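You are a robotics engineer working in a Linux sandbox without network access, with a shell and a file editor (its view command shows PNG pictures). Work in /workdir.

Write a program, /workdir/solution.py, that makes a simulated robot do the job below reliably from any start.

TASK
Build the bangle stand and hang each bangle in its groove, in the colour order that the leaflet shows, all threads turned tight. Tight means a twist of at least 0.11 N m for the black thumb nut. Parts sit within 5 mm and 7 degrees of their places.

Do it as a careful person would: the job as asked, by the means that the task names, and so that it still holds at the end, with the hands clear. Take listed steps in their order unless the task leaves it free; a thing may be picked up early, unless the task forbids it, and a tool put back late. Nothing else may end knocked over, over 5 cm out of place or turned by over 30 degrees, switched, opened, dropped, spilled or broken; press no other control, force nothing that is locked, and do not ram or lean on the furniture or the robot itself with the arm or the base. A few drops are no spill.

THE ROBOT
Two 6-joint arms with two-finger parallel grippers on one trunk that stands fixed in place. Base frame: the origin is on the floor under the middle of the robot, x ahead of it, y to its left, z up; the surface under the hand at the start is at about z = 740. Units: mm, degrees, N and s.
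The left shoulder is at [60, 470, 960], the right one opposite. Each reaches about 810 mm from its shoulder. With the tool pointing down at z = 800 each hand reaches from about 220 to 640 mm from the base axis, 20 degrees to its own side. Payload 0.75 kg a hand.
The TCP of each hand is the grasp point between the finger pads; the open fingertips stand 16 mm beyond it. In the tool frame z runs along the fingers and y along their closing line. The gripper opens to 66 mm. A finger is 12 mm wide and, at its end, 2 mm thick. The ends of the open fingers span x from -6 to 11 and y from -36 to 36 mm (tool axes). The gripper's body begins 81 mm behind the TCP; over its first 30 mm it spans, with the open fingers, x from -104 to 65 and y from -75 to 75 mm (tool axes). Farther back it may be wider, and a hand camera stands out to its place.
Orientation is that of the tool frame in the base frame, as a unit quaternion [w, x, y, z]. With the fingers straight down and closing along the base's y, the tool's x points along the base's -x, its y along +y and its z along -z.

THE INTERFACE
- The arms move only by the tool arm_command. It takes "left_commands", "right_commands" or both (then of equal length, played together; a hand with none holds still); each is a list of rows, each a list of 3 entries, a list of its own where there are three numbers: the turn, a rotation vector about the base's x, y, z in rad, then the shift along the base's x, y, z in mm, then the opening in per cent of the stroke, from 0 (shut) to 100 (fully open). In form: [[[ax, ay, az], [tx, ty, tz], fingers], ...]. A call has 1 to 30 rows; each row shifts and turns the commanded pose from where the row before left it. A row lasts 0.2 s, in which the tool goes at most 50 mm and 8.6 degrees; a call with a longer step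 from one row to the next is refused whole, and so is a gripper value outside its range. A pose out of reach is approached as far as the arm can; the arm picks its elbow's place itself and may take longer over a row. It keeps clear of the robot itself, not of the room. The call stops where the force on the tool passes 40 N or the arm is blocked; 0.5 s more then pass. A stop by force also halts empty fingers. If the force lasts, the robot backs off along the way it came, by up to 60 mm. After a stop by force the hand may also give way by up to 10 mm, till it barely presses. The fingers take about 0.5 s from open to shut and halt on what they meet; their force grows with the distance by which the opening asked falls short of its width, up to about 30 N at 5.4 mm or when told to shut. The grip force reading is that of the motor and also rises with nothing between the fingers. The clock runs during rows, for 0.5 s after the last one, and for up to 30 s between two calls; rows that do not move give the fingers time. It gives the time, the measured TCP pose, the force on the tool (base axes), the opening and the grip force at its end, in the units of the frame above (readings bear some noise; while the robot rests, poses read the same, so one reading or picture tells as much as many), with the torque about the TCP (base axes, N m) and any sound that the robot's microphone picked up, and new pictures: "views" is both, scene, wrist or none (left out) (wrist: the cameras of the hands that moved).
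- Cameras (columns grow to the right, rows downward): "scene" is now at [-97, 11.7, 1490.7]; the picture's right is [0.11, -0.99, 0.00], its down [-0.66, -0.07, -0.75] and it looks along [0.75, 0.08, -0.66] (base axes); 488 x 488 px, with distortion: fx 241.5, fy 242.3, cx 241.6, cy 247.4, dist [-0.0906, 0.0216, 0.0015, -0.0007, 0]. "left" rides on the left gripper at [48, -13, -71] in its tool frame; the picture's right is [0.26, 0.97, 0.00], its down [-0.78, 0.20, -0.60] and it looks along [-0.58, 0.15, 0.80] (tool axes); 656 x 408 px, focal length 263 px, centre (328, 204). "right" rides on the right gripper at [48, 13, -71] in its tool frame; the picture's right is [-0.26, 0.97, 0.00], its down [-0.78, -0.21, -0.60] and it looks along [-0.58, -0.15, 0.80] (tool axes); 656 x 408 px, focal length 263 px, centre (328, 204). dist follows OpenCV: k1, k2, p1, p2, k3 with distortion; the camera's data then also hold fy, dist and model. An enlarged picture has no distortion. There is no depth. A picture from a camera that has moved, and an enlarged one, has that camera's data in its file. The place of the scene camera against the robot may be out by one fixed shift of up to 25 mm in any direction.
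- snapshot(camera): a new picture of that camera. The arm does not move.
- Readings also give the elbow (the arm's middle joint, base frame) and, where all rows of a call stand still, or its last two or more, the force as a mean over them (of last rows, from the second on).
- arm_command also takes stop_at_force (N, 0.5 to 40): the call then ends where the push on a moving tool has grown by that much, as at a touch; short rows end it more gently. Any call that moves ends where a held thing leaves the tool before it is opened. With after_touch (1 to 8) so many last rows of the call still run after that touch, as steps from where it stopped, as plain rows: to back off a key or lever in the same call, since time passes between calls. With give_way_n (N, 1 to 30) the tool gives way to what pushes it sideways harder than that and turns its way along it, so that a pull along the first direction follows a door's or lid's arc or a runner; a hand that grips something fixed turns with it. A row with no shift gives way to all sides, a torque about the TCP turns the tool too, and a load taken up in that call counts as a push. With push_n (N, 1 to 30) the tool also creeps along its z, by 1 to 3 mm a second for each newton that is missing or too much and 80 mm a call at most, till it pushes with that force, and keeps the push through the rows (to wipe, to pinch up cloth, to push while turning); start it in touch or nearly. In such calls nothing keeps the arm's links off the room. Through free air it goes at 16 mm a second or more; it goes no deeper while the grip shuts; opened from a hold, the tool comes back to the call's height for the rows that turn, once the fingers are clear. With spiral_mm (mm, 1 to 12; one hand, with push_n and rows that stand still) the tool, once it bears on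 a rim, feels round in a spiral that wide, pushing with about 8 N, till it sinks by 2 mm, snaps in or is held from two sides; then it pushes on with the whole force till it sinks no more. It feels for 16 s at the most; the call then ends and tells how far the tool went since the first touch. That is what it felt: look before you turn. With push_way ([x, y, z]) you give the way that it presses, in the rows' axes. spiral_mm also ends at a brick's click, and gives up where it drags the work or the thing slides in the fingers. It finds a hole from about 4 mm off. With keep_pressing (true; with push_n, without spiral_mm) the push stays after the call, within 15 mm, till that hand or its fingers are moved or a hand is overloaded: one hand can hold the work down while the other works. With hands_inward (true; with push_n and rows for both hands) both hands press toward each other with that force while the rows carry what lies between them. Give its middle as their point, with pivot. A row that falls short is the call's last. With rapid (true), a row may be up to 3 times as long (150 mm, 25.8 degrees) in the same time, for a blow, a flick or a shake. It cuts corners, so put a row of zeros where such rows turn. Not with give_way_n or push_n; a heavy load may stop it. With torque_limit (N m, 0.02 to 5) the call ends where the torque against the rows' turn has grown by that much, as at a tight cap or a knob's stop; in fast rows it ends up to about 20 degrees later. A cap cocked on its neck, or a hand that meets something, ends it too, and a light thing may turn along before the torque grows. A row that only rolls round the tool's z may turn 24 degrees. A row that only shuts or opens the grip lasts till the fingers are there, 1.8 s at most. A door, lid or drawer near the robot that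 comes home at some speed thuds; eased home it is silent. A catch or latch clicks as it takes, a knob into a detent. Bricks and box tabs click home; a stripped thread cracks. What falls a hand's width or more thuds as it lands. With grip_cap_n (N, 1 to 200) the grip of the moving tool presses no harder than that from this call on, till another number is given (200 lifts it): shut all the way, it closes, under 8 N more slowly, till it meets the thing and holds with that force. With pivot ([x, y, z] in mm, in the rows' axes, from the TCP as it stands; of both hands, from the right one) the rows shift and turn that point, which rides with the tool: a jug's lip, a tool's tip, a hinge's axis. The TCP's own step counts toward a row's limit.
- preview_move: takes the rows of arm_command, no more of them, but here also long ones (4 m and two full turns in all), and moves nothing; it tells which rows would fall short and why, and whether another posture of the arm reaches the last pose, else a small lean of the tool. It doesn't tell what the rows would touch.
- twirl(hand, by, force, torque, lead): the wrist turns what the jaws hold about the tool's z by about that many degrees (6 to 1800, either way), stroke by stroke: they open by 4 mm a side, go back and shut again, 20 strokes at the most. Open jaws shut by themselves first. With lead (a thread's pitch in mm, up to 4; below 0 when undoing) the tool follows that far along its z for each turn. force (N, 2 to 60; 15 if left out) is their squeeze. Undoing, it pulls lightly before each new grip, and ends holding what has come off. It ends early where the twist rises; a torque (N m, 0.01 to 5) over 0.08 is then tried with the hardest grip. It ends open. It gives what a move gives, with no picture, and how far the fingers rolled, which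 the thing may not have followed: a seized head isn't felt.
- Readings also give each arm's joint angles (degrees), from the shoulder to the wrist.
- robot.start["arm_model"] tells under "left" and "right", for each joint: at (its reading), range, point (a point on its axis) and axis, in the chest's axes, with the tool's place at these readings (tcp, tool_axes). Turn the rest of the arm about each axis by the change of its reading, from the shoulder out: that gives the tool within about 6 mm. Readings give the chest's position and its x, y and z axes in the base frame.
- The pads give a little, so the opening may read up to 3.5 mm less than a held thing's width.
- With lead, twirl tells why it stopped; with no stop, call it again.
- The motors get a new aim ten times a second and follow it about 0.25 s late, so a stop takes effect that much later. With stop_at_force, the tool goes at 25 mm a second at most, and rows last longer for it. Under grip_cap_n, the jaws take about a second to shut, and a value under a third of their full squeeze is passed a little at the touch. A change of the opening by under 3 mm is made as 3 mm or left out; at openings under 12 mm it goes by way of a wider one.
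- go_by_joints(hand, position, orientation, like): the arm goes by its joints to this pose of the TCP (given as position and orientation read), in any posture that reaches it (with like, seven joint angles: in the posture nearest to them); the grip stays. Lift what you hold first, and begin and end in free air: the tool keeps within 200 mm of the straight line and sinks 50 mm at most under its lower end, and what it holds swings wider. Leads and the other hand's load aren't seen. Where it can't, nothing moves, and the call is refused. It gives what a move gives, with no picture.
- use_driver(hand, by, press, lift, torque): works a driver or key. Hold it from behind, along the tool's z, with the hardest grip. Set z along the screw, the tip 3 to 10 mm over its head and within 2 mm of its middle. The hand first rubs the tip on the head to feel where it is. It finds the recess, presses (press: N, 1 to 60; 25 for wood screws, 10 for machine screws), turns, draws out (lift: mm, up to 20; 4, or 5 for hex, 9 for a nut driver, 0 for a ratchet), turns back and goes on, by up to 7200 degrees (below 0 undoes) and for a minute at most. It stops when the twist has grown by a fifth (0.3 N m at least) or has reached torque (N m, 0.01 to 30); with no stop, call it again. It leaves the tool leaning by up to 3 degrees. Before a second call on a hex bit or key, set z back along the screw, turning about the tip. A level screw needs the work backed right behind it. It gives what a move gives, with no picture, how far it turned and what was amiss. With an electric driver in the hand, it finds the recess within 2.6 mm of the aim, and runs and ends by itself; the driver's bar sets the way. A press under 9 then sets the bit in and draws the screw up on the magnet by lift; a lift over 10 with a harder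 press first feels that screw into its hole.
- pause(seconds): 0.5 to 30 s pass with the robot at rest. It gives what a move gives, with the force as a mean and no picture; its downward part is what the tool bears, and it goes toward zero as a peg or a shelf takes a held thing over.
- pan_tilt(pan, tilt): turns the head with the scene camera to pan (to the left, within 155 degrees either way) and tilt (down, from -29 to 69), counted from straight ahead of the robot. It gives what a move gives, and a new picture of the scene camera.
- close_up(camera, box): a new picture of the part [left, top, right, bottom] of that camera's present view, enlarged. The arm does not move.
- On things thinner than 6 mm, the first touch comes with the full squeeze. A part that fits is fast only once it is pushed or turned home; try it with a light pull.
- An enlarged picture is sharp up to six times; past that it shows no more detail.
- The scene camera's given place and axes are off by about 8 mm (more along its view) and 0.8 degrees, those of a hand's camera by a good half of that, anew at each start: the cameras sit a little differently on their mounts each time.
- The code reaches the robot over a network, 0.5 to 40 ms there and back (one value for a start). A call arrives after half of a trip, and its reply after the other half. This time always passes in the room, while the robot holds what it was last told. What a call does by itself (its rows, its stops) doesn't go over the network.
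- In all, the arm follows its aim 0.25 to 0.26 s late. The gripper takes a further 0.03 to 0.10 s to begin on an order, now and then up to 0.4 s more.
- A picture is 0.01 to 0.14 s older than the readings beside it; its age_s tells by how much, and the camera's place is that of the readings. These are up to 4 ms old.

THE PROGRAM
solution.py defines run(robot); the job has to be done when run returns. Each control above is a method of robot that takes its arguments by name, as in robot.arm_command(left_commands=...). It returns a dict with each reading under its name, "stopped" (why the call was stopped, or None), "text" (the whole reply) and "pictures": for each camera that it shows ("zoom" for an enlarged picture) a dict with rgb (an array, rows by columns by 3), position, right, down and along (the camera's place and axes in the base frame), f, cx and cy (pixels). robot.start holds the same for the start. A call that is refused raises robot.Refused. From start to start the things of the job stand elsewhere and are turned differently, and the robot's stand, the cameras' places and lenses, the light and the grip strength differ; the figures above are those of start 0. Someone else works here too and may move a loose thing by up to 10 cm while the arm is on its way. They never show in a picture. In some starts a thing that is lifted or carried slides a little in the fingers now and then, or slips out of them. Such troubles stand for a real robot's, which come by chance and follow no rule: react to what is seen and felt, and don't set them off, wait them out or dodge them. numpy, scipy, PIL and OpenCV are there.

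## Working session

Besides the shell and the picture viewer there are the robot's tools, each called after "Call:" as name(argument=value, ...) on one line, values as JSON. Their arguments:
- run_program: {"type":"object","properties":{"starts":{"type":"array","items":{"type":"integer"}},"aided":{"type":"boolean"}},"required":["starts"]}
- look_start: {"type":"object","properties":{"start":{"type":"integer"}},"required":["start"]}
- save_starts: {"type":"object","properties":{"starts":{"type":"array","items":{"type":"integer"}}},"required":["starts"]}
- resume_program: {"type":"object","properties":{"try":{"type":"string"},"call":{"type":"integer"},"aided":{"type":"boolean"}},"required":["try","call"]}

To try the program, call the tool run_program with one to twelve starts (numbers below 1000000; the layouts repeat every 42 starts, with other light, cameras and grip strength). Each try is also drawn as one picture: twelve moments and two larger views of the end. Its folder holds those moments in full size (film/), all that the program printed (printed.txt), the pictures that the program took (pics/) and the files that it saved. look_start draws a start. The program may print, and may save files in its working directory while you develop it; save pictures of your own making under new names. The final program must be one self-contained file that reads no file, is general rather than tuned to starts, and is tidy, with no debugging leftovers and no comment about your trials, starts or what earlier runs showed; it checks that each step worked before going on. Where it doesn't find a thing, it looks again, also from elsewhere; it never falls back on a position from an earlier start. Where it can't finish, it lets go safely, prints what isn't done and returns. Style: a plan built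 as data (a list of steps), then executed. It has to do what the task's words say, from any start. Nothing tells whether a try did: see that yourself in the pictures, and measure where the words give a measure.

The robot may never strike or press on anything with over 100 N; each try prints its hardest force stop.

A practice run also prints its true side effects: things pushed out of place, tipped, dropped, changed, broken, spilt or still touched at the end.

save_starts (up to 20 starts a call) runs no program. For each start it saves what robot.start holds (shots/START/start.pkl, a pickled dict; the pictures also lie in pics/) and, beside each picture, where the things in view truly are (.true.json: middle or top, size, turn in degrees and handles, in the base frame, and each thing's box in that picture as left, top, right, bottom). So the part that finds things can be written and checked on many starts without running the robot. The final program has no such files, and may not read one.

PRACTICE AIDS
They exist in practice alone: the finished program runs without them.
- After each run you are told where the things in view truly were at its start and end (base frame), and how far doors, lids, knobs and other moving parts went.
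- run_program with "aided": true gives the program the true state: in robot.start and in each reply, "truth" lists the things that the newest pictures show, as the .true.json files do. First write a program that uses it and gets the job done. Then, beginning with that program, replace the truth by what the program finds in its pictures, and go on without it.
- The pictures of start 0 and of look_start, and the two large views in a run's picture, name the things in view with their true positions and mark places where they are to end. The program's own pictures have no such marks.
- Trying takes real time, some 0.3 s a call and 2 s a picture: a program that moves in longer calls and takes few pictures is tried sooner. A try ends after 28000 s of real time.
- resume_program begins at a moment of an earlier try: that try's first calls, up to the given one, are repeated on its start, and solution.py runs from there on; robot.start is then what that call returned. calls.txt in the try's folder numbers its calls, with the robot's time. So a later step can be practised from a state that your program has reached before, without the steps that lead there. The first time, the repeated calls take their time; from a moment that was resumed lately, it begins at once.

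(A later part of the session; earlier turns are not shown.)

```bash
cd /workdir; cat src/50_robot.py
```

```text
# --------------------------------------------------------- arms and cameras

STICK = rad([0.27, 0.62, 0.3, 0.15, 0.12, 0.3])      # the lag that it takes to move each joint
SAG = rad([0, -0.18, -0.07, -0.8, -1.2, 0])          # the lag that each N m of gravity adds
STIFFNESS = np.array([43, 280, 230, 50, 42, 10.4])   # N m per rad
FULL_OPENING, FULL_GRIP = 66.0, 200.0


def limited(info, noise):
    """The information that is left of a measurement once noise of this covariance is added."""
    return info @ np.linalg.inv(np.eye(len(info)) + noise @ info)


def window(camera, pose, points, margin):
    """The box of a camera's plain picture that holds these points, in the picture's own proportions."""
    local = put(inv(pose), points)
    flat = local[:, :2] / np.maximum(local[:, 2:], 1)
    k1, k2 = camera.get("dist", (0, 0))[:2]
    r2 = np.minimum((flat ** 2).sum(1, keepdims=True), 2)
    pixels = camera["f"] * flat * (1 + k1 * r2 + k2 * r2 ** 2) + [camera["cx"], camera["cy"]]
    size = np.array(camera["rgb"].shape[1::-1], float)
    low, high = np.clip(pixels.min(0), 0, size), np.clip(pixels.max(0), 0, size)
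    pad = 2 * margin * camera["f"] / max(np.median(local[:, 2]), 30)
    half = size / 2 * np.clip(((high - low + pad) / size).max(), 1 / 6, 1)
    middle = np.clip((low + high) / 2, half, size - half)
    return [float(v) for v in np.clip(np.r_[middle - half, middle + half], 0, np.tile(size, 2))]


class Head:
    """The scene camera. It stays still and fixes the frame in which all places are told."""

    def __init__(self, robot):
        self.robot, self.camera = robot, robot.start["pictures"]["scene"]
        self.pose, self.white = camera_pose(self.camera), white_point(self.camera["rgb"])

    def look(self, points, margin=25.0):
        reply = self.robot.close_up(camera="scene", box=window(self.camera, self.pose, points, margin))
        return View(reply["pictures"]["zoom"], self.pose, self.white)


class Arm:
    """One arm with its camera. Poses are true ones: the readings, corrected by what the camera has shown.

    Motions are queued by line, follow and jaws, and run by go.
    """

    def __init__(self, robot, hand, arms):
        self.robot, self.hand, self.arms = robot, hand, arms
        self.error, self.error_cov, self.sights = NO_ERROR.copy(), np.diag(ERROR_SD ** 2), []
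        self.camera = robot.start["pictures"][hand]
        self.white = white_point(self.camera["rgb"])
        self.opening, self.squeeze, self.lean, self.rows = FULL_OPENING, FULL_GRIP, np.zeros(6), []
        self.load, self.held, self.grasp = None, None, None
        self.goal, self.failures = IDENTITY, []
        self.read(robot.start)
        self.mount = frame((inv(self.reading) @ camera_pose(self.camera))[:3, :3], [47.8, 12.8 * SIDE[hand], -70.7])
        self.command = self.sent = self.aim(self.q, 0)

    def read(self, reply):
        w, x, y, z = reply[self.hand + "_orientation"]
        self.q = self.end = rad(np.delete(reply[self.hand + "_joint angles"], 2))
        told = frame(Rotation.from_quat([x, y, z, w]).as_matrix(), reply[self.hand + "_position"])
        self.reading = frame(blend(told, links(self.hand, self.q)[-1], 0.5)[:3, :3], told[:3, 3])
        self.width, self.moment = reply[self.hand + "_width"], np.array(reply[self.hand + "_moment"])

    def corrected(self, q, reading):
        return self.links_at(q)[-1] @ inv(links(self.hand, q)[-1]) @ reading

    def links_at(self, q):
        return true_links(self.hand, q, self.error)

    @property
    def pose(self):
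        return self.corrected(self.q, self.reading)

    @property
    def shoulder(self):
        return SHOULDER[self.hand] + self.error[6:9]

    def true_mount(self):
        return self.mount @ frame(rot(self.error[19:22]), self.error[22:25])

    def bodies(self, q=None, width=None):
        """The fingers, palm, forearm and upper arm as (shape, pose) pairs: now, or at other joint angles."""
        frames = self.links_at(self.q if q is None else q)
        tool = self.pose if q is None else frames[-1]
        return [(fingers(round(width or self.width)), tool), (PALM[self.hand], tool),
                (ARM_LINK, frames[2]), (ARM_LINK, frames[1])]

    def joints_for(self, pose):
        """The readings at which the tool truly is at this pose; None if it cannot get there."""
        reading = frame(pose[:3, :3], pose[:3, 3] - self.error[6:9] - 25 * unit(pose[:3, 3] - self.shoulder))
        for _ in range(4):
            q = solve_joints(self.hand, reading)
            if q is None:
                return None
            reading = reading @ inv(self.links_at(q)[-1]) @ pose
        return solve_joints(self.hand, reading)

    def allows(self, q, spare=0.0):
        """Whether joint angles are within their range by some degrees, and keep the hand off the robot's deck."""
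        if q is None or (q < JOINT_RANGE[:, 0] + rad(spare)).any() or (q > JOINT_RANGE[:, 1] - rad(spare)).any():
            return False
        return (put(links(self.hand, q)[-1], HAND_POINTS[self.hand])[:, ::2] - DECK).max(1).min() > 3 * spare

    def slopes(self, q, point):
        """The twist at a point for a unit turn of each joint."""
        axes, origins = joint_axes(self.hand, self.links_at(q))
        return np.c_[axes, np.cross(axes, point - origins)].T

    # The camera

    def look(self, points=None, margin=15.0):
        if points is None:
            picture = self.robot.snapshot(camera=self.hand)["pictures"][self.hand]
        else:
            area = window(self.camera, self.pose @ self.true_mount(), points, margin)
            picture = self.robot.close_up(camera=self.hand, box=area)["pictures"]["zoom"]
        view = View(picture, self.pose @ self.true_mount(), self.white)
        view.cover(fingers(round(self.width)), self.pose, 2.0)
        return view

    def sight_fingers(self):
        """Learn how the camera sits on the hand from views of the fingertips against a light ground."""
        for opening in (FULL_OPENING, 26):
            width = self.jaws(opening).go().width
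            self.fit_fingers(self.look(put(self.pose, [[3, -width / 2, 12], [3, width / 2, 12]]), 16), width)
        self.jaws(FULL_OPENING).go()

    def fit_fingers(self, view, width):
        view.pose, view.blind[:] = self.true_mount(), 0
        tips = Shape(Skin([finger(side, width, 18) for side in (-1, 1)], is_dark, DARK_HUE))
        starts = [shift(*depth * unit(tips.middle - view.eye)) for depth in (-6, 0, 6)]
        starts = [shift(*put(slide_onto(tips, start, view, 90), tips.middle) - tips.middle) for start in starts]
        guesses = [Guess(tips, start, spread(0.5, 5), view.eye).fit([view], (), (8, 5, 3, 2, 1)) for start in starts]
        guess = max(guesses, key=lambda guess: guess.share)
        if guess.share > 0.7:
            self.sights.append((None, None, inv(guess.pose) @ view.pose, limited(guess.info, spread(0.15, 0.15))))
            self.calibrate()

    def camera_slopes(self, q, reading):
        """The camera's pose (in the tool's frame, if q is None) and its twist for a unit of each error."""
        if q is None:
            camera = self.true_mount()
            return camera, np.c_[np.zeros((6, 19)), np.kron(np.eye(2), camera[:3, :3])]
        camera, frames = self.corrected(q, reading) @ self.true_mount(), self.links_at(q)
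        joints = self.slopes(q, camera[:3, 3]).T
        base = np.c_[np.eye(3), np.cross(np.eye(3), camera[:3, 3] - frames[0][:3, 3])]
        slides = [np.r_[0, 0, 0, way] for way in (EX, EY, EZ, frames[1][:3, 2], frames[2][:3, 2], frames[4][:3, 2])]
        sags = joints[1:] * gravity_torque(self.hand, q)[1:, None]
        return camera, np.vstack([joints, slides[:3], base[:2], slides[3:], sags,
                                  np.kron(np.eye(2), camera[:3, :3].T)]).T

    def sight(self, shape, pose, others=()):
        """Learn the arm's errors from a view of a shape whose pose is known. Returns whether it was seen."""
        noise, (_, slopes) = spread(0.06, 0.35), self.camera_slopes(self.q, self.reading)
        prior = slopes @ self.error_cov @ slopes.T + noise
        doubt = self.camera["f"] * np.sqrt(np.trace(prior[:3, :3]) + np.trace(prior[3:, 3:]) / 200 ** 2)
        view = self.look() if doubt > 6 else self.look(put(pose, shape.corners), 20)
        starts = [pose]
        if doubt > 6:
            way = unit(put(pose, shape.middle) - view.eye)
            starts = (slide_onto(shape, shift(*depth * way) @ turn_about(view.eye, rad(roll) * way) @ pose, view,
                                 min(90, 2.5 * doubt)) for depth, roll in product((0, -20, 20), (0, -4, 4)))
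        reaches = (24, 12, 6, 4, 3) if doubt > 6 else (14, 7, 4, 3)
        guess = best_fit((Guess(shape, start, 2 * prior, view.eye).fit([view], others, reaches) for start in starts), 0.95)
        if guess.count < 60 or guess.share < 0.82:
            return False
        motion = pose @ inv(guess.pose)
        turn = np.kron(np.eye(2), motion[:3, :3])
        self.sights.append((self.q, self.reading, motion @ view.pose, limited(turn @ guess.info @ turn.T, noise)))
        self.calibrate()
        return True

    def calibrate(self):
        for _ in range(3):
            total, push = np.diag(ERROR_SD ** -2), -self.error / ERROR_SD ** 2
            for q, reading, measured, info in self.sights:
                camera, slopes = self.camera_slopes(q, reading)
                miss = twist(measured @ inv(camera), camera[:3, 3])
                weight = info / max(1.0, np.sqrt(abs(miss @ info @ miss) / 16))
                total, push = total + slopes.T @ weight @ slopes, push + slopes.T @ weight @ miss
            self.error = self.error + np.linalg.solve(total, push)
        self.error_cov = np.linalg.inv(total)

    # Motion

    def aim(self, q, lean):
        """The command that brings the soft joints to rest at q, each pulled the way that lean says."""
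        return links(self.hand, q + SAG * gravity_torque(self.hand, q) + STICK * lean)[-1]

    def towards(self, command, rapid=False):
        """Queue the rows that take the command there."""
        start, (distance, angle) = self.command, apart(self.command, command)
        parts = int(max(distance / 49, angle / 8.5) / (3 if rapid else 1)) + 1
        for part in range(1, parts + 1):
            pose = blend(start, command, part / parts)
            self.rows.append([rotvec(pose @ inv(self.command)).tolist(), (pose - self.command)[:3, 3].tolist(),
                              100 * self.opening / FULL_OPENING])
            self.command = pose
        return self

    def follow(self, path, rapid=False):
        for q in path:
            self.lean = np.clip((q - self.end) / rad(0.12), -1, 1)
            self.end = q
            self.towards(self.aim(q, self.lean), rapid)
        return self

    def line(self, pose, step=20.0):
        """Queue a straight line; where it leaves the arm's reach, the joints turn evenly instead."""
        here = self.links_at(self.end)[-1]
        distance, angle = apart(here, pose)
        count = int(max(distance / step, angle / min(6.5, step / 2))) + 1
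        path = [self.joints_for(blend(here, pose, i / count)) for i in range(1, count + 1)]
        if not self.allows(path[-1]):
            self.cancel()
            raise Trouble(f"the {self.hand} arm cannot reach {pose[:3, 3].round()}")
        if not all(self.allows(q) for q in path) or np.abs(np.diff([self.end] + path, axis=0)).max() > rad(25):
            path = np.linspace(self.end, path[-1], count + 1)[1:]
        return self.follow(path)

    def wait(self):
        return self.towards(self.command)

    def jaws(self, opening):
        self.opening = float(np.clip(opening, 0, FULL_OPENING))
        return self.wait()

    def go(self, free=True, **options):
        """Run the queue, and read both arms: an idle one creeps.

        After a move through free air, the joints' lag tells where the command really is.
        """
        before, rows, self.rows = self.q, self.rows, []
        for start in range(0, len(rows), 30):
            reply = self.robot.arm_command(**{self.hand + "_commands": rows[start:start + 30]}, **options)
            for arm in self.arms:
                arm.read(reply)
            if reply["stopped"]:
                self.command = self.sent = self.reading
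                raise Stopped(f"the {self.hand} arm was stopped: {reply['stopped']}")
            if "out of reach" in reply["text"]:
                self.command = self.sent = self.aim(self.q, 0)
                raise Trouble(f"the {self.hand} arm fell short of where it was sent")
        aimed = solve_joints(self.hand, self.command)
        if free and aimed is not None:
            lag = aimed - self.q - SAG * gravity_torque(self.hand, self.q)
            sliding = (np.abs(self.lean) == 1) & (np.abs(self.q - before) > rad(0.15))
            expected = np.where(sliding, STICK * self.lean, np.clip(lag, -STICK, STICK))
            self.command = links(self.hand, aimed - 0.6 * (lag - expected))[-1]
        self.sent, self.lean = self.command, np.zeros(6)
        if self.load and not self.holds():
            raise Trouble(f"the {self.load.name} has slipped out of the {self.hand} hand")
        return self

    def holds(self):
        return self.opening == 0 and self.width > 0.3 * self.grasp.width

    def cancel(self):
        self.rows, self.command, self.end = [], self.sent, self.q

    def relax(self):
        """Queue the command under which the arm rests where it is."""
        return self.towards(self.aim(self.q, 0))

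    def push(self, pose, force, point):
        """Go to a pose, or press toward it with this force at a point."""
        q = self.joints_for(pose)
        if q is not None:
            strain = self.slopes(q, point)[3:].T @ force / 1000 / STIFFNESS
            self.towards(self.aim(q + strain, np.clip((q - self.q) / rad(0.12), -1, 1))).go(free=False)

    def settle(self, pose, point=None, within=0.8, turn_within=0.8, tries=6, weights=(1, 1, 1), free=True):
        """Nudge the sticking joints till a point that rides with the tool is where it is at this pose."""
        local, extra = np.zeros(3) if point is None else put(inv(pose), point), np.zeros(6)
        scale = np.r_[np.full(3, 1 / rad(turn_within)), 1.5 * np.array(weights) / within]
        for attempt in range(tries + 1):
            here = self.pose
            miss = twist(pose @ inv(here), put(here, local))
            good = norm(miss[3:] * weights) < within and deg(norm(miss[:3])) < turn_within
            if good or attempt == tries:
                return good
            change, before = fewest_joints(self.slopes(self.q, put(here, local)) * scale[:, None], miss * scale), self.q
            self.lean = np.sign(change)
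            self.towards(self.aim(self.q + change + extra * (extra * change > 0), self.lean)).go(free)
            extra = (np.abs(self.q - before) < rad(0.05)) * (extra + np.clip(change, -rad(0.12), rad(0.12)))

    def grip(self, force=FULL_GRIP):
        """Shut the jaws, and tell how wide they stay."""
        options = {} if force == self.squeeze else {"grip_cap_n": force}
        self.squeeze = force
        return self.jaws(0).go(free=False, **options).width


def fewest_joints(slopes, miss):
    """The change of the joints that makes up for a miss; each joint that moves adds some scatter of its own."""
    options = []
    for choice in range(1, 64):
        used, change = (choice >> np.arange(6)) & 1 == 1, np.zeros(6)
        part = slopes[:, used]
        change[used] = np.linalg.solve(part.T @ part + np.eye(used.sum()) / rad(3) ** 2, part.T @ miss)
        options.append((norm(slopes @ change - miss) ** 2 + norm(part * rad(0.1)) ** 2, change))
    return min(options, key=first)[1]
```

```bash
cd /workdir; cat src/30_vision.py; cat dev/nutset.py dev/t_nut.py; cat dev/ed.py
```

```text
# ------------------------------------------------------------------ vision

EXACT = spread(1e-3, 1e-2)
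WOOD_HUE, DARK_HUE = np.array([1.0, 0.0, -1.0]), np.full(3, -0.5)


def camera_pose(picture):
    u, _, vt = np.linalg.svd(np.array([picture["right"], picture["down"], picture["along"]]).T)
    return frame(u @ vt, picture["position"])


def white_point(rgb):
    pixels = rgb[::4, ::4].reshape(-1, 3).astype(float)
    light = pixels.mean(1)
    plain = (light > 90) & (pixels.max(1) < 250) & (np.ptp(pixels, axis=1) < 0.25 * light)
    return np.median(pixels[plain] / light[plain, None], axis=0) if plain.sum() > 100 else np.ones(3)


def sample(image, pixels):
    grid = pixels.reshape(pixels.shape[0], -1, 2).astype(np.float32)
    out = cv2.remap(image, grid[..., 0], grid[..., 1], cv2.INTER_LINEAR, borderMode=cv2.BORDER_REPLICATE)
    return out.reshape(pixels.shape[:-1] + image.shape[2:])


def plane_points(pose, half, step):
    """A grid on the x-y plane of a frame, with its rows along y."""
    x, y = np.meshgrid(*(np.arange(-int(h / step), int(h / step) + 1) * step for h in np.broadcast_to(half, 2)))
    return put(pose, np.stack([x, y, 0 * x], -1))


class View:
    """A picture without distortion, white balanced. slack is the covariance of its camera's pose."""

    def __init__(self, picture, pose, white):
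        self.pose, self.f, self.slack = pose, picture["f"], EXACT
        self.centre = np.array([picture["cx"], picture["cy"]]) - 0.5
        self.image = cv2.GaussianBlur((picture["rgb"] / white).astype(np.float32), (0, 0), 0.7)
        self.size = np.array(self.image.shape[1::-1])
        self.blind, self.cleaned = np.zeros(self.image.shape[:2], np.uint8), {0: self.image}

    @property
    def eye(self):
        return self.pose[:3, 3]

    def without_print(self, radius):
        """The picture with thin dark strokes wiped out."""
        if radius not in self.cleaned:
            self.cleaned[radius] = cv2.morphologyEx(self.image, cv2.MORPH_CLOSE, np.ones((2 * radius + 1,) * 2))
        return self.cleaned[radius]

    def depth(self, points):
        return (np.asarray(points) - self.eye) @ self.pose[:3, 2]

    def project(self, points):
        local = put(inv(self.pose), points)
        return self.centre + self.f * local[..., :2] / np.maximum(local[..., 2:], 1e-3)

    def rays(self, pixels):
        flat = (np.asarray(pixels, float) - self.centre) / self.f
        return np.concatenate([flat, np.ones(flat.shape[:-1] + (1,))], -1) @ self.pose[:3, :3].T

    def onto(self, points, height):
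        """Where the lines of sight through these points cross a level plane."""
        rays = points - self.eye
        return self.eye + rays * (height - self.eye[2]) / np.minimum(rays[..., 2:], -1)

    def shows(self, pixels, margin=3):
        inside = ((pixels >= margin) & (pixels <= self.size - 1 - margin)).all(-1)
        index = np.clip(np.round(pixels), 0, self.size - 1).astype(int)
        return inside & (self.blind[index[..., 1], index[..., 0]] == 0)

    def cover(self, shape, pose, grow):
        """Mark as blind what a shape hides."""
        ray = put(pose, shape.middle) - self.eye
        span = np.arcsin(min(1.0, shape.radius / norm(ray))) + np.arctan(norm(self.size) / 2 / self.f)
        if angle_between(ray, self.rays(self.size / 2)) > deg(span) + 5:
            return
        columns, rows = np.meshgrid(np.arange(1.5, self.size[0], 4), np.arange(1.5, self.size[1], 4))
        ends = put(inv(pose), self.eye + 3000 * self.rays(np.stack([columns, rows], -1)))
        hidden = shape.hides(ends, put(inv(pose), self.eye), grow).astype(np.uint8)
        self.blind |= cv2.resize(hidden, tuple(self.size), interpolation=cv2.INTER_NEAREST)

    def plan(self, pose, half, step):
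        """The picture as it falls on the x-y plane of a frame, and where it is valid."""
        pixels = self.project(plane_points(pose, half, step))
        return sample(self.image, pixels), self.shows(pixels)

    def overlaps(self, shape, pose, other, place):
        """Whether two shapes may overlap in this view."""
        rays = [put(pose, shape.middle) - self.eye, put(place, other.middle) - self.eye]
        spans = [np.arcsin(min(1.0, body.radius / norm(ray))) for body, ray in zip((shape, other), rays)]
        return angle_between(*rays) < deg(sum(spans))


def edge_peaks(view, skin, points, along, outward, kind, reach):
    """For each model edge point, the picture edge found along its normal within reach pixels."""
    pixel = view.project(points)
    tangent = unit(view.project(points + 0.1 * along) - pixel)
    normal = tangent[:, ::-1] * [-1, 1]
    normal *= np.where(((view.project(points + 0.1 * outward) - pixel) * normal).sum(1) < 0, -1, 1)[:, None]
    step = 0.5 if reach <= 6 else 1.0
    offsets = np.arange(-reach - 4, reach + 4.01, step)
    grid = (pixel[:, None, None] + offsets[None, :, None, None] * normal[:, None, None]
            + np.array([-1.5, 0, 1.5])[None, None, :, None] * tangent[:, None, None])
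    colour = sample(view.without_print(round(skin.stroke * view.f / view.depth(points[0]) / 2)), grid).mean(2)

    def beside(values, pixels):
        return np.roll(values, -int(pixels / step), axis=1)

    drop = beside(colour, -1) - beside(colour, 1)
    inner, outer, matter = beside(colour, -3), beside(colour, 3), (skin.rim or skin.material)(colour)
    own, other = beside(matter, -3), beside(matter, 3)
    if skin.hue is None:
        outline, differs = 0.5 * norm(drop, axis=-1), ~other | (norm(outer - inner, axis=-1) > 30)
    else:
        outline, differs = drop @ skin.hue, outer @ skin.hue < inner @ skin.hue - 0.4 * np.abs(inner @ skin.hue)
    kind = kind[:, None]
    strength = np.choose(kind, [outline, 0.5 * np.abs(drop.mean(-1)), 0.5 * drop.mean(-1)])
    creased = (own | other) & (np.abs(offsets) < 3) if skin.hue is None else own & other
    fits = np.choose(kind, [own & differs, creased, own & (outer.mean(-1) < 0.75 * inner.mean(-1))])
    peak = (strength >= beside(strength, step)) & (strength > beside(strength, -step)) & (strength > 3)
    score = np.where(peak & fits & (np.abs(offsets) <= reach),
                     np.minimum(strength, 25) * np.exp(-0.5 * (offsets / reach) ** 2), 0)
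    row, best = np.arange(len(points)), score.argmax(1)
    before, here, after = (strength[row, best + i] for i in (-1, 0, 1))
    fine = np.clip(0.5 * (before - after) / np.minimum(before - 2 * here + after, -1e-6), -1, 1)
    found = pixel + (offsets[best] + step * fine)[:, None] * normal
    return found, normal, (score[row, best] > 0) & view.shows(found)


def visible_edges(shape, skin, pose, view, others, margin):
    rows = shape.edges(skin, put(inv(pose), view.eye))
    points = put(pose, rows[:, :3])
    end_on = np.abs((unit(points - view.eye) @ pose[:3, :3] * rows[:, 3:6]).sum(1)) > 0.97
    keep = (view.depth(points) > 20) & view.shows(view.project(points), -margin) & ~end_on
    rows, points = rows[keep], points[keep]
    keep, sight = np.ones(len(rows), bool), unit(points - view.eye)
    for other, place in others:
        if view.overlaps(shape, pose, other, place):
            back = inv(place)
            keep &= ~other.hides(put(back, points - 2 * sight), put(back, view.eye), 0.7)
            if other.skins and other.skins[0].material is skin.material:
                for solid in other.skins[0].solids:
                    before = solid.hides(put(back, points), put(back, points + 600 * sight))
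                    rows[before & (rows[:, 9] == OUTLINE), 9] = CREASE
    return rows[keep]


class Guess:
    """A shape at a supposed pose. doubt is the covariance of its twist about a point.

    After a match, share tells how much of its visible outline was found, and count at how many edge points.
    """

    def __init__(self, shape, pose, doubt, about=None):
        self.shape, self.start, self.doubt, self.motion = shape, pose, doubt, IDENTITY
        self.about = pose[:3, 3] if about is None else about
        self.share, self.count, self.info = 0.0, 0, None

    @property
    def pose(self):
        return self.motion @ self.start

    def fit(self, views, others=(), reaches=(12, 6, 3, 2)):
        match([self], views, others, reaches)
        return self


def best_fit(guesses, enough):
    """The first guess that has this share of its outline, else the best of all."""
    tried = []
    for guess in guesses:
        if guess.share >= enough:
            return guess
        tried.append(guess)
    return max(tried, key=lambda guess: guess.share ** 2 * guess.count)


def traces(guesses, view, drift, others, reach):
    """The picture edges near those of the guessed shapes; reach is in units of at least a pixel and half a mm."""
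    for number, guess in enumerate(guesses):
        pose = drift @ guess.pose
        grain = np.clip(view.f / max(view.depth(put(pose, guess.shape.middle)), 50) / 2, 1, 3)
        pixels = max(3, round(reach * grain))
        around = [(shape, drift @ place)
                  for shape, place in list(others) + [(g.shape, g.pose) for g in guesses if g is not guess]]
        for skin in guess.shape.skins:
            rows = visible_edges(guess.shape, skin, pose, view, around, pixels - 6)
            if len(rows):
                turn, kind = pose[:3, :3].T, rows[:, 9].astype(int)
                found, normal, good = edge_peaks(view, skin, put(pose, rows[:, :3]), rows[:, 3:6] @ turn,
                                                 rows[:, 6:9] @ turn, kind, pixels)
                yield number, rows[good, :3], kind[good], found[good], normal[good] / grain, ((kind == OUTLINE).sum(), len(kind))


def match(guesses, views, others=(), reaches=(12, 6, 3, 2)):
    """Move the guesses, and the views within their slack, till the shapes' edges lie on those in the pictures.

    others are (shape, pose) pairs that may be in the way. Returns, for each view, the motion that takes true
    places to where that view shows them.
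    """
    drifts = [Guess(None, IDENTITY, view.slack, guesses[0].about) for view in views]
    unknowns = guesses + drifts
    prior = block_diag(*[np.linalg.inv(unknown.doubt) for unknown in unknowns])
    for reach in reaches:
        seen = [(index, view, trace) for index, (view, drift) in enumerate(zip(views, drifts), len(guesses))
                for trace in traces(guesses, view, drift.motion, others, reach)]
        for step in range(5):
            scale, tally = max(0.5, 0.5 * reach * 0.6 ** step), np.zeros((len(guesses), 4), int)
            centres = [put(unknown.motion, unknown.about) for unknown in unknowns]
            info = np.zeros_like(prior)
            push = -prior @ np.concatenate([twist(unknown.motion, unknown.about) for unknown in unknowns])
            for index, view, (number, points, kind, found, normal, totals) in seen:
                points = put(unknowns[index].motion @ guesses[number].pose, points)
                local = put(inv(view.pose), points)
                miss = ((found - view.project(points)) * normal).sum(1)
                slope = np.c_[normal, -(normal * local[:, :2]).sum(1) / local[:, 2]] * view.f / local[:, 2:]
                slope = slope @ view.pose[:3, :3].T
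                slope = np.hstack([np.c_[np.cross(points - centres[i], slope), slope] for i in (number, index)])
                weight = np.where(kind == LIP, 0.3, 1) / (1 + (miss / scale) ** 2) ** 2 / max(1, scale) ** 2
                used = np.r_[6 * number:6 * number + 6, 6 * index:6 * index + 6]
                info[np.ix_(used, used)] += slope.T @ (slope * weight[:, None])
                push[used] += slope.T @ (weight * miss)
                close = np.abs(miss) < 1.5
                tally[number] += close.sum(), (close & (kind == OUTLINE)).sum(), *totals
            changes = np.linalg.solve(info + prior, push).reshape(-1, 6)
            for unknown, centre, change in zip(unknowns, centres, changes):
                unknown.motion = frame(None, change[3:]) @ turn_about(centre, change[:3]) @ unknown.motion
    for number, (guess, (count, hits, outlines, edges)) in enumerate(zip(guesses, tally)):
        guess.count, guess.share = count, max(hits / max(outlines, 12), count / max(edges, 12))
        guess.info = info[6 * number:6 * number + 6, 6 * number:6 * number + 6]
    return [drift.motion for drift in drifts]


def slide_onto(shape, pose, view, reach):
    """The pose swung about the camera so that the shape covers most of its material, within reach pixels."""
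    shrink, skin = max(1.0, reach / 20), shape.skins[0]
    size = (view.size / shrink).astype(int)
    mask = mask_of(skin.solids, pose, lambda points: view.project(points) / shrink, size)
    template = 2.0 * mask - cv2.dilate(mask, np.ones((11, 11), np.uint8))
    score = np.where(skin.material(view.image), 1.0, np.where(view.image.mean(-1) > 60, -1.0, 0)) * (view.blind == 0)
    pad = int(reach / shrink)
    score = np.pad(cv2.resize(score, tuple(size), interpolation=cv2.INTER_AREA), pad)
    fits = cv2.matchTemplate(score.astype(np.float32), template.astype(np.float32), cv2.TM_CCORR)
    fits *= 1 - 0.03 * (np.mgrid[-1:1:fits.shape[0] * 1j, -1:1:fits.shape[1] * 1j] ** 2).sum(0)
    moved = (np.array(cv2.minMaxLoc(fits)[3]) - pad) * shrink
    middle = np.argwhere(mask).mean(0)[::-1] * shrink if mask.any() else view.centre
    return turn_about(view.eye, np.cross(unit(view.rays(middle)), unit(view.rays(middle + moved)))) @ pose


def evidence(view, skin, others, distance):
    """A map of a skin's material: 1 where it shows, 0 where it does not, between where known things may hide it."""
    shown, hidden = skin.material(view.image) & (view.blind == 0), view.blind > 0
    if skin.hue is DARK_HUE:
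        grey, size = view.image.mean(-1), int(min(36 * view.f / distance, 250))
        shown &= grey < 0.48 * cv2.blur(cv2.morphologyEx(grey, cv2.MORPH_CLOSE, np.ones((size, size))), (size, size))
    for shape, pose in others:
        if shape.skins and view.depth(put(pose, shape.corners)).min() > 20:
            hidden |= mask_of(shape.solids, pose, view.project, view.size) > 0
            for theirs in shape.skins:
                if theirs.material is skin.material:
                    shown &= cv2.dilate(mask_of(theirs.solids, pose, view.project, view.size), np.ones((5, 5))) == 0
    return np.where(shown, 1.0, 0.4 * hidden).astype(np.float32)


def templates(shape, pose, view, centre, step):
    """For each skin, its picture on the level plane through centre, less a band around the whole shape."""
    half = int(np.abs(view.onto(put(pose, shape.corners), centre[2]) - centre).max().clip(0, 300) / step) + 7
    masks = [mask_of(skin.solids, pose, lambda points: (view.onto(points, centre[2]) - centre)[:, :2] / step + half,
                     [2 * half + 1] * 2) for skin in shape.skins]
    whole = np.bitwise_or.reduce(masks)
    band = cv2.dilate(whole, cv2.getStructuringElement(cv2.MORPH_ELLIPSE, (9, 9))) - whole
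    insides = [mask * (np.sum(masks, axis=0) == 1) for mask in masks]
    areas = np.array([max(inside.sum(), 1) for inside in insides], float)
    return [(np.sqrt(area) / np.sqrt(areas).sum() * (inside / area - band / max(band.sum(), 1))).astype(np.float32)
            for inside, area in zip(insides, areas)]


def likeness(view, shape, poses, others=()):
    """For each pose, how much more of the shape's materials shows inside its outline than around it."""
    maps, scores = [evidence(view, skin, others, view.depth(poses[0][:3, 3])) for skin in shape.skins], []
    for pose in poses:
        centre = put(pose, shape.middle)
        patterns = templates(shape, pose, view, centre, 1.0)
        pixels = view.project(plane_points(level(centre), len(patterns[0]) // 2, 1.0))
        scores.append(sum((sample(image, pixels) * pattern).sum() for image, pattern in zip(maps, patterns)))
    return np.array(scores)


def hollowness(view, shape, pose):
    """Above zero if the picture is dark where the shape has a hole, and below if it is not."""
    marks = shape.skins[0].marks
    lips = marks(put(inv(pose), view.eye))[:, :3] if marks else []
    if not len(lips):
        return 0.0
    middle = lips.mean(0)
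    inside, around = (np.median(sample(view.image, view.project(put(pose, middle + size * (lips - middle)))))
                      for size in (0.5, 2.0))
    return 0.75 - min(inside / max(around, 1), 1)


def search(view, shape, rests, centre, reach, others=(), count=3):
    """Where a shape may lie on the level through centre and within reach of it: (likeness, pose), best first.

    A rest is a way to lie, as a pose over the support and the turns about the vertical that are worth trying.
    """
    maps = [evidence(view, skin, others, norm(centre - view.eye)) for skin in shape.skins]
    step, peaks = float(np.clip(shape.radius / 20, 1, 2.5)), []
    for rest, yaws in rests:
        middle = put(rest, shape.middle)
        tiles = int(reach * np.ptp(put(rest, shape.corners)[:, 2]) / (9 * norm(centre - view.eye))) + 1
        half = reach / tiles
        border = int(1.5 * shape.radius / step) + 8
        for x, y in product(np.linspace(half - reach, reach - half, tiles), repeat=2):
            spot = centre + [x, y, middle[2]]
            points = plane_points(level(spot), half + border * step, step)
            pixels, inner = view.project(points), np.s_[border:-border, border:-border]
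            plans = [np.where(view.shows(pixels, 0), sample(image, pixels), np.float32(0.4)) for image in maps]
            if max(plan.max() for plan in plans) < 0.9:
                continue
            poses = [level(spot, yaw) @ shift(*-middle) @ rest for yaw in yaws]
            scores = np.array([sum(cv2.filter2D(plan, -1, pattern)[inner] for plan, pattern
                                   in zip(plans, templates(shape, pose, view, spot, step))) for pose in poses])
            best = scores.max(0)
            for row, column in np.argwhere((best > 0.2) & (best == cv2.dilate(best, np.ones((15, 15))))):
                pose = shift(*points[inner][row, column] - spot) @ poses[scores[:, row, column].argmax()]
                peaks.append((float(best[row, column]), pose))
    return sorted(peaks, key=first, reverse=True)[:count]


def find_rectangle(view, material, half, inner, outer, around, reach, step, yaws):
    """How well and where a level rectangle fits near a pose; its material reaches inner mm in from its sides."""
    size = int((norm(half) + outer) / step) + 1
    points = plane_points(around, np.add(reach, size * step), step)
    pixels, best = view.project(points), (-np.inf, None)
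    shown = (material(sample(view.image, pixels)) & view.shows(pixels)).astype(np.float32)
    for yaw in yaws:
        beyond = (np.abs(plane_points(turned(z=-yaw), size * step + 0.1, step)[..., :2]) - half).max(-1)
        inside = (beyond < 0) & (beyond >= -inner)
        band = (beyond < outer) & (beyond >= -inner - outer) & ~inside
        template = (inside / inside.sum() - band / band.sum()).astype(np.float32)
        _, score, _, (column, row) = cv2.minMaxLoc(cv2.matchTemplate(shown, template, cv2.TM_CCORR))
        best = max(best, (score, level(points[row + size, column + size], yaw_of(around[:3, 0]) + yaw)), key=first)
    return best


def find_line(view, around, half, yaws, response):
    """The frame, turned about a pose, along whose y axis a response of the picture is strongest, and that strength."""
    best = (-np.inf, None)
    for yaw in yaws:
        pose = around @ turned(z=yaw)
        colour, valid = view.plan(pose, half, 2.0)
        strength = np.median(response(colour.mean(-1)) * valid, axis=0)[5:-5]
        best = max(best, (strength.max(), pose @ shift(x=2.0 * strength.argmax() + 10 - half[0])), key=first)
    return best
"dev: collects hand-camera views of loose nuts"
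from rp import *
import glob,os
def collect():
    out=[]
    for d in sorted(glob.glob('/workdir/runs/0*')):
        if int(os.path.basename(d)[:3])<34 or not os.path.exists(d+'/matches.pkl'): continue
        R=Run(os.path.basename(d));seen={}
        for i in R.where(name='nut',who='sight_part identify',cam=('left','right')):
            c=R.M[i][3][0][0]
            if R.M[i][1]=='sight_part' and c not in seen: seen[c]=i
        for c,i in seen.items():
            G,V,O,_=R.get(i);last=[j for j in R.where(name='nut',call=c)][-1]
            out.append((os.path.basename(d)[-3:]+f'@{c}',V[0],G[0].start,R.M[last][2][0][4],O))
    return out
def tile(v,pose,size=220,half=20,draw_pose=None):
    c=v.project(put(pose,[0,0,-2]));r=half*v.f/v.depth(pose[:3,3]);s=size/2/r
    M=np.array([[s,0,size/2-s*c[0]],[0,s,size/2-s*c[1]]]);im=cv2.warpAffine(v.image,M,(size,size),flags=cv2.INTER_AREA)
    im=(255*(np.clip(im,0,160)/160)**.55).astype(np.uint8)[...,::-1].copy()
    if draw_pose is not None:
        sh=KINDS['nut'].shape
        for p in v.project(put(draw_pose,sh.edges(sh.skins[0],put(inv(draw_pose),v.eye))[:,:3])): cv2.circle(im,tuple(np.round(M@[*p,1]).astype(int)),1,(0,0,255),-1)
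    return im
def sheet(ims,cols):
    ims=ims+[0*ims[0]]*(-len(ims)%cols);return np.vstack([np.hstack(ims[i:i+cols]) for i in range(0,len(ims),cols)])
if __name__=='__main__':
    D=collect();ims=[]
    for k,(n,v,st,P,O) in enumerate(D):
        im=tile(v,P,190);cv2.putText(im,f'{k} {n} z{P[2,2]:.1f}',(2,12),0,.42,(0,0,255),1);ims.append(im)
    cv2.imwrite('/tmp/v.jpg',sheet(ims,8));print(len(D))
from nutset import *
import time
K=KINDS['nut'];SH=K.shape
D=collect()
lying={14,15,17,20,21,22,25,26,28,29}
out=[]
for k,(n,v,st,P,O) in enumerate(D):
    t=time.time()
    mid=put(P,SH.middle);ground=put(P,SH.corners)[:,2].min();ground=min((TABLE,TRAY_FLOOR,836.,886.,936.),key=lambda h:abs(h-ground))
    H=[]
    for rest,yaws in K.rests:
        m=put(rest,SH.middle)
        for yaw in yaws:
            c=v.onto(mid,ground+m[2]);pose=level(c,yaw)@shift(*-m)@rest
            g=Guess(SH,pose,LOOSE).fit([v],O,(8,4,2));H.append((g.pose,g.share,g.count,pose))
    lk=likeness(v,SH,[h[0] for h in H],O);ho=[hollowness(v,SH,h[0]) for h in H]
    v.cleaned={0:v.image}
    out.append((n,v,O,H,lk,ho,k in lying));print(k,round(time.time()-t,1),end='; ')
pickle.dump([(n,v,[(next((q for q,kk in KINDS.items() if kk.shape is s),None),p) for s,p in O if any(kk.shape is s for kk in KINDS.values())],H,lk,ho,l) for n,v,O,H,lk,ho,l in out],open('/tmp/nut.pkl','wb'))
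"dev: sub(file-prefix, old, new)"
import glob
def sub(f,old,new,n=1):
    p=glob.glob(f'/workdir/src/{f}*')[0] if f[0].isdigit() else '/workdir/dev/'+f;s=open(p).read()
    assert s.count(old)>=1 and (n==0 or s.count(old)==n),(f,old[:60],s.count(old));open(p,'w').write(s.replace(old,new))
def between(f,a,b,new):
    p=glob.glob(f'/workdir/src/{f}*')[0];s=open(p).read();i=s.index(a);j=s.index(b,i+1) if b else len(s);open(p,'w').write(s[:i]+new+s[j:])
```

```bash
cd /workdir; cat dev/t_nut2.py; cat dev/rp.py; cat dev/trial.py
```

```text
from nutset import *
K=KINDS['nut'];SH=K.shape
D=pickle.load(open('/tmp/nut.pkl','rb'))
PROFILE=[((3.5,5),(9.8,5)),((10.3,4.4),(10.3,-4.4)),((9.8,-5),(8,-5)),((7.2,-5.5),(7.2,-8.6)),((6.7,-9),(3.5,-9))]
OUT=Tube(1,0,1).spokes(2*np.pi/72)
def rough(v,pose):
    eye=put(inv(pose),v.eye);tot=w=0
    for (r0,z0),(r1,z1) in PROFILE:
        s=np.linspace(0,1,10)[None,:,None]
        pts=OUT[:,None]*(r0+(r1-r0)*s)+EZ*(z0+(z1-z0)*s);nrm=OUT*(z0-z1)+EZ*(r1-r0)
        area=(nrm@unit(eye)).clip(0)*(r0+r1)*~SH.hides(pts+.8*unit(nrm)[:,None],eye).any(1)
        g=np.log(sample(v.image,v.project(put(pose,pts))).mean(-1)+8)
        tot+=(area*np.minimum(g.std(1),.3)).sum();w+=area.sum()
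    return tot/w
def bore(v,pose):
    eye=put(inv(pose),v.eye);z=5 if eye[2]>0 else -9
    if abs(unit(eye)[2])<.2: return 0
    a,b=(np.log(sample(v.image,v.project(put(pose,r*OUT+z*EZ))).mean(-1)+8) for r in (2.1,4.0))
    return np.mean((b-a).clip(-.2,.6))
for k,(n,v,O,H,lk,ho,ly) in enumerate(D):
    P=[h[0] for h in H];sh=np.array([h[1] for h in H]);c=np.array([h[2] for h in H]);r=np.array([rough(v,p) for p in P]);b=np.array([bore(v,p) for p in P])
    old=lk+sh+.3*c/c.max()+np.array(ho)
    new=lk+sh+.3*c/c.max()+b-6*r
    def top(s):
        i=s.argmax();j=max((j for j in range(len(P)) if angle_between(P[j][:3,2],P[i][:3,2])>20),key=lambda j:s[j]);return i,j
    i,j=top(new);a,a2=top(old)
    ok=lambda i:(abs(P[i][2,2])<.4) if ly else P[i][2,2]>.9
    print(k,n,'L' if ly else 'U','old',ok(a),round(old[a]-old[a2],2),'new',ok(i),round(new[i]-new[j],2),'z',round(P[i][2,2],2),'| r',r[[i,j]].round(3),'b',b[[i,j]].round(2),'sh',sh[[i,j]].round(2),c[[i,j]],'lk',lk[[i,j]].round(2))
"dev: replay of the matches of a real run"
import sys,pickle;sys.path.insert(0,'/workdir/dev')
import lib
from lib import *
from io_ import *
class Run:
    def __init__(s,name):
        s.dir='/workdir/runs/'+name;s.L=loadrun(s.dir);s.M=pickle.load(open(s.dir+'/matches.pkl','rb'))
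        s.base=min([v[0] for m in s.M for v in m[3]] or [0]);s.base=0 if s.base<len(s.L) and s.base<10 else s.find_base()
    def find_base(s):
        import re
        return int(re.search(r'\(call (\d+)',open(s.dir+('/log.txt' if int(s.dir.split('runs/')[1][:3])>36 else '/printed.txt')).read()).group(1))
    def pic(s,call):
        return rgb(dict(next(iter(s.L[call-s.base][2]['pictures'].values()))))
    def cam(s,call): return s.L[call-s.base][1]['camera']
    def view(s,v):
        call,(meta,white),pose,slack,blind=v;V=View(s.pic(call),pose,white);V.slack=slack;V.call=call;V.cam=s.cam(call)
        h,w=V.blind[::4,::4].shape;V.blind=cv2.resize(np.unpackbits(blind)[:h*w].reshape(h,w),tuple(V.size),interpolation=cv2.INTER_NEAREST);return V
    def shape(s,n): return KINDS[n].shape if n in KINDS else getattr(lib,n)
    def get(s,i):
        step,who,G,V,O,reaches,d=s.M[i]
        return [Guess(s.shape(g[0]),g[1],g[2],g[3]) for g in G],[s.view(v) for v in V],[(s.shape(n),p) for n,p in O],reaches
    def where(s,name=None,who=None,call=None,cam=None):
        return [i for i,m in enumerate(s.M) if (name is None or m[2][0][0].endswith(name)) and (who is None or m[1] in who.split()) and (call is None or call in [v[0] for v in m[3]]) and (cam is None or s.cam(m[3][0][0]) in cam)]
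    def truth(s,call,name):
        for n,k,r in s.L[call-s.base::-1]:
            t=r.get('truth');t=t.get('things',t) if isinstance(t,dict) else t
            f=[x for x in t or [] if name in x['name']]
            if f: return f
    def mark(s,i):
        from rec import Rec
        class R: start={};Refused=Exception
        rb=Rec(R());return rb.load(s.dir.split('runs/')[1]+f'/mark_{i}.pkl')
def show(G,V,O,D=None,H=408):
    return np.hstack([cv2.resize(draw(v,[(g.shape,m@g.pose) for g in G],others=[(s,m@p) for s,p in O]),None,fx=H/v.size[1],fy=H/v.size[1],interpolation=cv2.INTER_AREA) for v,m in zip(V,D or [IDENTITY]*len(V))])
def found(G,v,O,reach,D=IDENTITY,sc=1,only=None):
    im=cv2.resize(np.clip(v.image,0,255).astype(np.uint8)[...,::-1],None,fx=sc,fy=sc,interpolation=cv2.INTER_CUBIC)
    for n,p,k,f,nn,o in traces(G,v,D,O,reach):
        if only is not None and n!=only: continue
        for a,b,kk in zip(v.project(put(D@G[n].pose,p)),f,k):
            a,b=(tuple(np.round(((x+.5)*sc-.5)*8).astype(int)) for x in (a,b));c=[(0,0,255),(255,0,0),(0,255,0)][kk];cv2.line(im,a,b,c,1,cv2.LINE_AA,3);cv2.circle(im,b,10,c,-1,cv2.LINE_AA,3)
    return im
"dev: runs the plan with logging"
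import sys,os,time,pickle,traceback;sys.path.insert(0,'/workdir/dev')
os.environ['OMP_NUM_THREADS']=os.environ['OPENBLAS_NUM_THREADS']='1'
import lib
from lib import *
from rec import Rec
cv2.setNumThreads(1)
S={'rb':None,'n':0,'step':'','matches':[]}
def say(*a): print(f"  {S['rb'].calls():4d}",*a,flush=True)
def r1(v): return np.round(np.asarray(v,float),1).tolist()
def name_of(shape): return next((n for n,k in KINDS.items() if k.shape is shape),None) or next((n for n in('FOOT_FACE','FULL_HOLDER','TRAY','POST_HOLDER','RACK','SIGN_HOLDER','LEAFLET') if getattr(lib,n) is shape),'?')
def wrapm(cls,name):
    def deco(f):
        old=getattr(cls,name);setattr(cls,name,lambda *a,**k:f(old,*a,**k))
    return deco
@wrapm(View,'__init__')
def _(old,self,p,pose,white): old(self,p,pose,white);self.call=S['rb'].calls();self.meta=({k:p[k] for k in('f','cx','cy')},white)
@wrapm(lib,'match')
def _(old,guesses,views,others=(),reaches=(12,6,3,2)):
    d=old(guesses,views,others,reaches);S['last']=(guesses,views,others,d)
    S['matches'].append((S['step'],next(n for n in (sys._getframe(i).f_code.co_name for i in range(2,9)) if n not in('fit','<listcomp>','_','<lambda>','<genexpr>','best_fit')),[(name_of(g.shape),g.start,g.doubt,g.about,g.pose,g.share,g.count) for g in guesses],[(v.call,v.meta,v.pose,v.slack,np.packbits(v.blind[::4,::4])) for v in views],[(name_of(s),p) for s,p in others if name_of(s)!='?'],reaches,d))
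    return d
def overlay(tag):
    guesses,views,others,d=S['last'];ims=[]
    for v,m in zip(views,d):
        items=[(g.shape,m@g.pose) for g in guesses];ims.append(cv2.resize(draw(v,items,others=[(s,m@p) for s,p in others]),None,fx=408/v.size[1],fy=408/v.size[1],interpolation=cv2.INTER_AREA))
    cv2.imwrite(f"o{S['rb'].calls():04d}_{tag}.jpg",np.hstack(ims),[1,88])
@wrapm(Bench,'measure')
def _(old,self,arm,part,pose,name,doubt):
    g,d=old(self,arm,part,pose,name,doubt);G,_,_,D=S['last'];T=self.target(name);rel=inv(T)@likest(part.kind,g.pose,T)
    say('measure',[(round(float(x.share),2),int(x.count)) for x in G],'chg',r1(apart(g.pose,pose)),'at',r1(rel[:3,3]),r1(deg(rotvec(rel))),'drift',[r1(norm(put(m,g.about)-g.about)) for m in D],'par',r1(apart(G[1].pose,G[1].start)));overlay(name.replace(' ','_'));return g,d
@wrapm(Bench,'sight_part')
def _(old,self,arm,part):
    P=part.pose;seen=old(self,arm,part);G,V,O,D=S['last'];g=Guess(part.shape,seen,EXACT).fit(V,O,(2,))
    say('sight_part',r1(put(seen,part.shape.middle)-put(P,part.shape.middle)),r1(apart(seen,P)[1]),round(g.share,2),g.count);overlay('take');return seen
@wrapm(Bench,'find')
def _(old,self,part,cam,c,reach):
    r=old(self,part,cam,c,reach);say('find',part.name,r1(c),r and (r1(part.pose[:3,3]),r1(part.pose[2,:3])));return r
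@wrapm(Bench,'identify')
def _(old,self,part,view,spot,reach,starts=()):
    r=old(self,part,view,spot,reach,starts);say('  identify',part.name,r1(spot),round(r[0],2));return r
@wrapm(Bench,'locate_foot')
def _(old,self,expected=None):
    P=self.foot.pose;old(self,expected);g=S['last'][0][0]
    if self.foot.pose is not P or g.share<.6: say('foot',r1(self.foot.pose[:2,3]),r1(yaw_of(self.foot.pose[:3,0])),round(g.share,2),'vs expected',r1(apart(self.foot.pose,P if expected is None else expected)))
@wrapm(Arm,'sight')
def _(old,self,*a):
    P=self.pose;ok=old(self,*a);g=S['last'][0][0];res=[]
    for q,rd,m,i in self.sights:
        c,_=self.camera_slopes(q,rd);res.append(r1(apart(m,c)))
    say('sight',self.hand,ok,round(g.share,2),g.count,'chg',r1(apart(P,self.pose)),'res',res if len(res)==8 else res[-1:]);return ok
@wrapm(Arm,'settle')
def _(old,self,pose,point=None,**k):
    c=S['rb'].calls();local=np.zeros(3) if point is None else put(inv(pose),point);m0=twist(pose@inv(self.pose),put(self.pose,local))
    ok=old(self,pose,point,**k);m=twist(pose@inv(self.pose),put(self.pose,local))
    if S['rb'].calls()>c: say('settle',r1(-m0[3:]),'->',r1(-m[3:]),r1(deg(norm(m[:3]))),'n',S['rb'].calls()-c,'' if ok else 'NO')
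    return ok
@wrapm(Arm,'go')
def _(old,self,free=True,**o):
    r=old(self,free,**o)
    if o.get('rapid') and not free: say('stroke w',self.width,'Mz',self.moment[2],'off',r1((self.pose-self.links_at(S['end']) [-1])[:3,3]))
    return r
@wrapm(lib,'stroke')
def _(old,arm,tools,**o):
    c=len(S['rb'].log);r=old(arm,tools,**o);say('stroke',len(tools),r,[x[2].get('stopped') for x in S['rb'].log[c:] if x[2].get('stopped')]);return r
@wrapm(Arm,'follow')
def _(old,self,path,rapid=False): S['end']=path[-1];return old(self,path,rapid)
@wrapm(Arm,'grip')
def _(old,self,*a): w=old(self,*a);say('grip',w);return w
@wrapm(Bench,'travel')
def _(old,self,arm,pose,*a):
    t=time.process_time();old(self,arm,pose,*a);say('travel',arm.hand,r1(pose[:3,3]),'tilt',round(angle_between(pose[:3,2],-EZ)),'q',deg(arm.q).round().astype(int).tolist(),'off',r1((arm.pose-pose)[:3,3]))
@wrapm(lib,'slide_foot')
def _(old,bench,arm,grasp,path):
    say('slide',arm.hand,r1(grasp.pose[:3,3]),'to',r1(path[-1][:2,3]),r1(yaw_of(path[-1][:3,0])),len(path));old(bench,arm,grasp,path)
@wrapm(lib,'turning_range')
def _(old,bench,nut): r=old(bench,nut);say('turning',r[0].hand,r[1],r1(r[2][[0,-1]]));return r
def picture(b,tag):
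    v=b.head.look(np.vstack([square(p[:3,3],140) for s,p in b.fixtures if s is TRAY]),0);cv2.imwrite(f'{tag}.jpg',draw(v,[t for t in b.things() if t[0] is not RACK],sc=2.5))
def find_mark(start,marks):
    import re
    best=[]
    for m in marks:
        txt=open('/workdir/runs/'+m.split('/')[0]+('/log.txt' if int(m[:3])>36 else '/printed.txt')).read();i=int(m.split('_')[-1][:-4])
        best.append((abs(int(re.search(r'== %d .*sim (\d+)'%(i+1),txt).group(1))-start['t']),m))
    print(sorted(best));assert min(best)[0]<2;return min(best)[1]
def trial(steps=None,mark=None,attempts=5,budget=4500):
    def run(robot):
        rb=S['rb']=Rec(robot);t0=time.time();lib.ATTEMPTS=attempts
        first_step=0;out=sys.stdout;sys.stdout=open('log.txt','w')
        if robot.start['t']<1: b=Bench(rb)
        else:
            path=find_mark(robot.start,mark);b=rb.load(path);first_step=int(path.split('_')[-1][:-4])+1;print('resumed',path)
            for a in b.arms: a.arms=b.arms;a.goal=getattr(a,'goal',IDENTITY);a.failures=[]
        try:
            for i,st in enumerate(PLAN+[LAST_STEP]):
                if i<first_step or steps and not steps(i,st): continue
                S['step']=st.title;t=next((r['t'] for _,_,r in rb.log[::-1] if 't' in r),0);print(f'== {i} {st.title} (call {rb.calls()}, sim {t:.0f}, real {time.time()-t0:.0f}, cpu {time.process_time():.0f})',flush=True)
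                ok=carry_out(b,st,robot.Refused)
                if st.action is survey and ok: picture(b,'survey')
                if not ok:
                    print('GAVE UP');S['bad']=S.get('bad',0)+1
                    if S['bad']>2 or not(i==6 or i>=13): break
                    with suppress(Trouble): recover(b);rest_hands(b)
                if time.time()-t0>budget: print('OUT OF TIME');break
                rb.mark(str(i),b)
        except Exception: traceback.print_exc(file=sys.stdout)
        finally: rb.save();pickle.dump(S['matches'],open('matches.pkl','wb'))
        print('real',round(time.time()-t0),flush=True);sys.stdout=out
        L=open('log.txt').read().split('\n');print('\n'.join([l[:130] for l in L if l[:1] not in(' ','=','')][-8:]))
    return run
```

```bash
cd /workdir; for s in 200 201 202 203 204 205 206 207; do echo "== $s"; grep -E "Trying|Not done|built" runs/037_start$s/printed.txt | cut -c1-170 | head -24; done
```

```text
== 200
Trying to put the top nut in its place: the nut does not go home
Trying to turn the middle nut tight: the middle nut does not run down
Trying to turn the low nut tight: the low nut does not run down
Trying to turn the low nut tight: the low nut does not run down
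== 201
Trying to put the white bangle in its place: the white bangle is not seen in the right hand
Trying to check the stand: the orange bangle is nowhere to be seen
Trying to check the stand: the orange bangle is nowhere to be seen
Trying to check the stand: the orange bangle is nowhere to be seen
Trying to check the stand: the orange bangle is nowhere to be seen
Trying to check the stand: the orange bangle is nowhere to be seen
== 202
Trying to turn the low nut tight: the nut cannot be taken where it lies
Trying to turn the low nut tight: the nut cannot be taken where it lies
Trying to turn the low nut tight: the nut cannot be taken where it lies
Trying to turn the low nut tight: the nut cannot be taken where it lies
Trying to turn the low nut tight: the nut cannot be taken where it lies
== 203
Trying to put the short post in its place: the short post is no longer where it was
Trying to put the short post in its place: the short post is no longer where it was
Trying to put the short post in its place: the short post is no longer where it was
Trying to put the short post in its place: the short post is no longer where it was
Trying to put the short post in its place: the short post is no longer where it was
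== 204
Trying to put the short post in its place: the short post does not go in
Trying to put the short post in its place: the short post does not go in
Trying to put the short post in its place: the short post does not go in
Trying to put the short post in its place: the short post does not go in
Trying to put the short post in its place: the short post does not go in
== 205
Trying to put the short post in its place: the sign is not seen in the right hand
Trying to put the short post in its place: the sign is not seen in the right hand
Trying to put the short post in its place: the sign is not seen in the right hand
Trying to put the short post in its place: the sign is not seen in the right hand
Trying to put the short post in its place: the sign is not seen in the right hand
== 206
Trying to put the low nut in its place: there is no room to put the nut down
Trying to put the low nut in its place: there is no room to put the nut down
Trying to put the low nut in its place: there is no room to put the nut down
Trying to put the low nut in its place: there is no room to put the nut down
Trying to put the low nut in its place: there is no room to put the nut down
== 207
Trying to put the orange bangle in its place: the right arm has no clear way to [ 319. -184.  861.]
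Trying to put the orange bangle in its place: the right arm has no clear way to [ 284. -140.  813.]
Trying to put the orange bangle in its place: the right arm has no clear way to [ 277. -175. 1036.]
Trying to put the orange bangle in its place: the right arm has no clear way to [ 277. -175. 1036.]
Trying to put the orange bangle in its place: the right arm has no clear way to [ 277. -175. 1036.]
```

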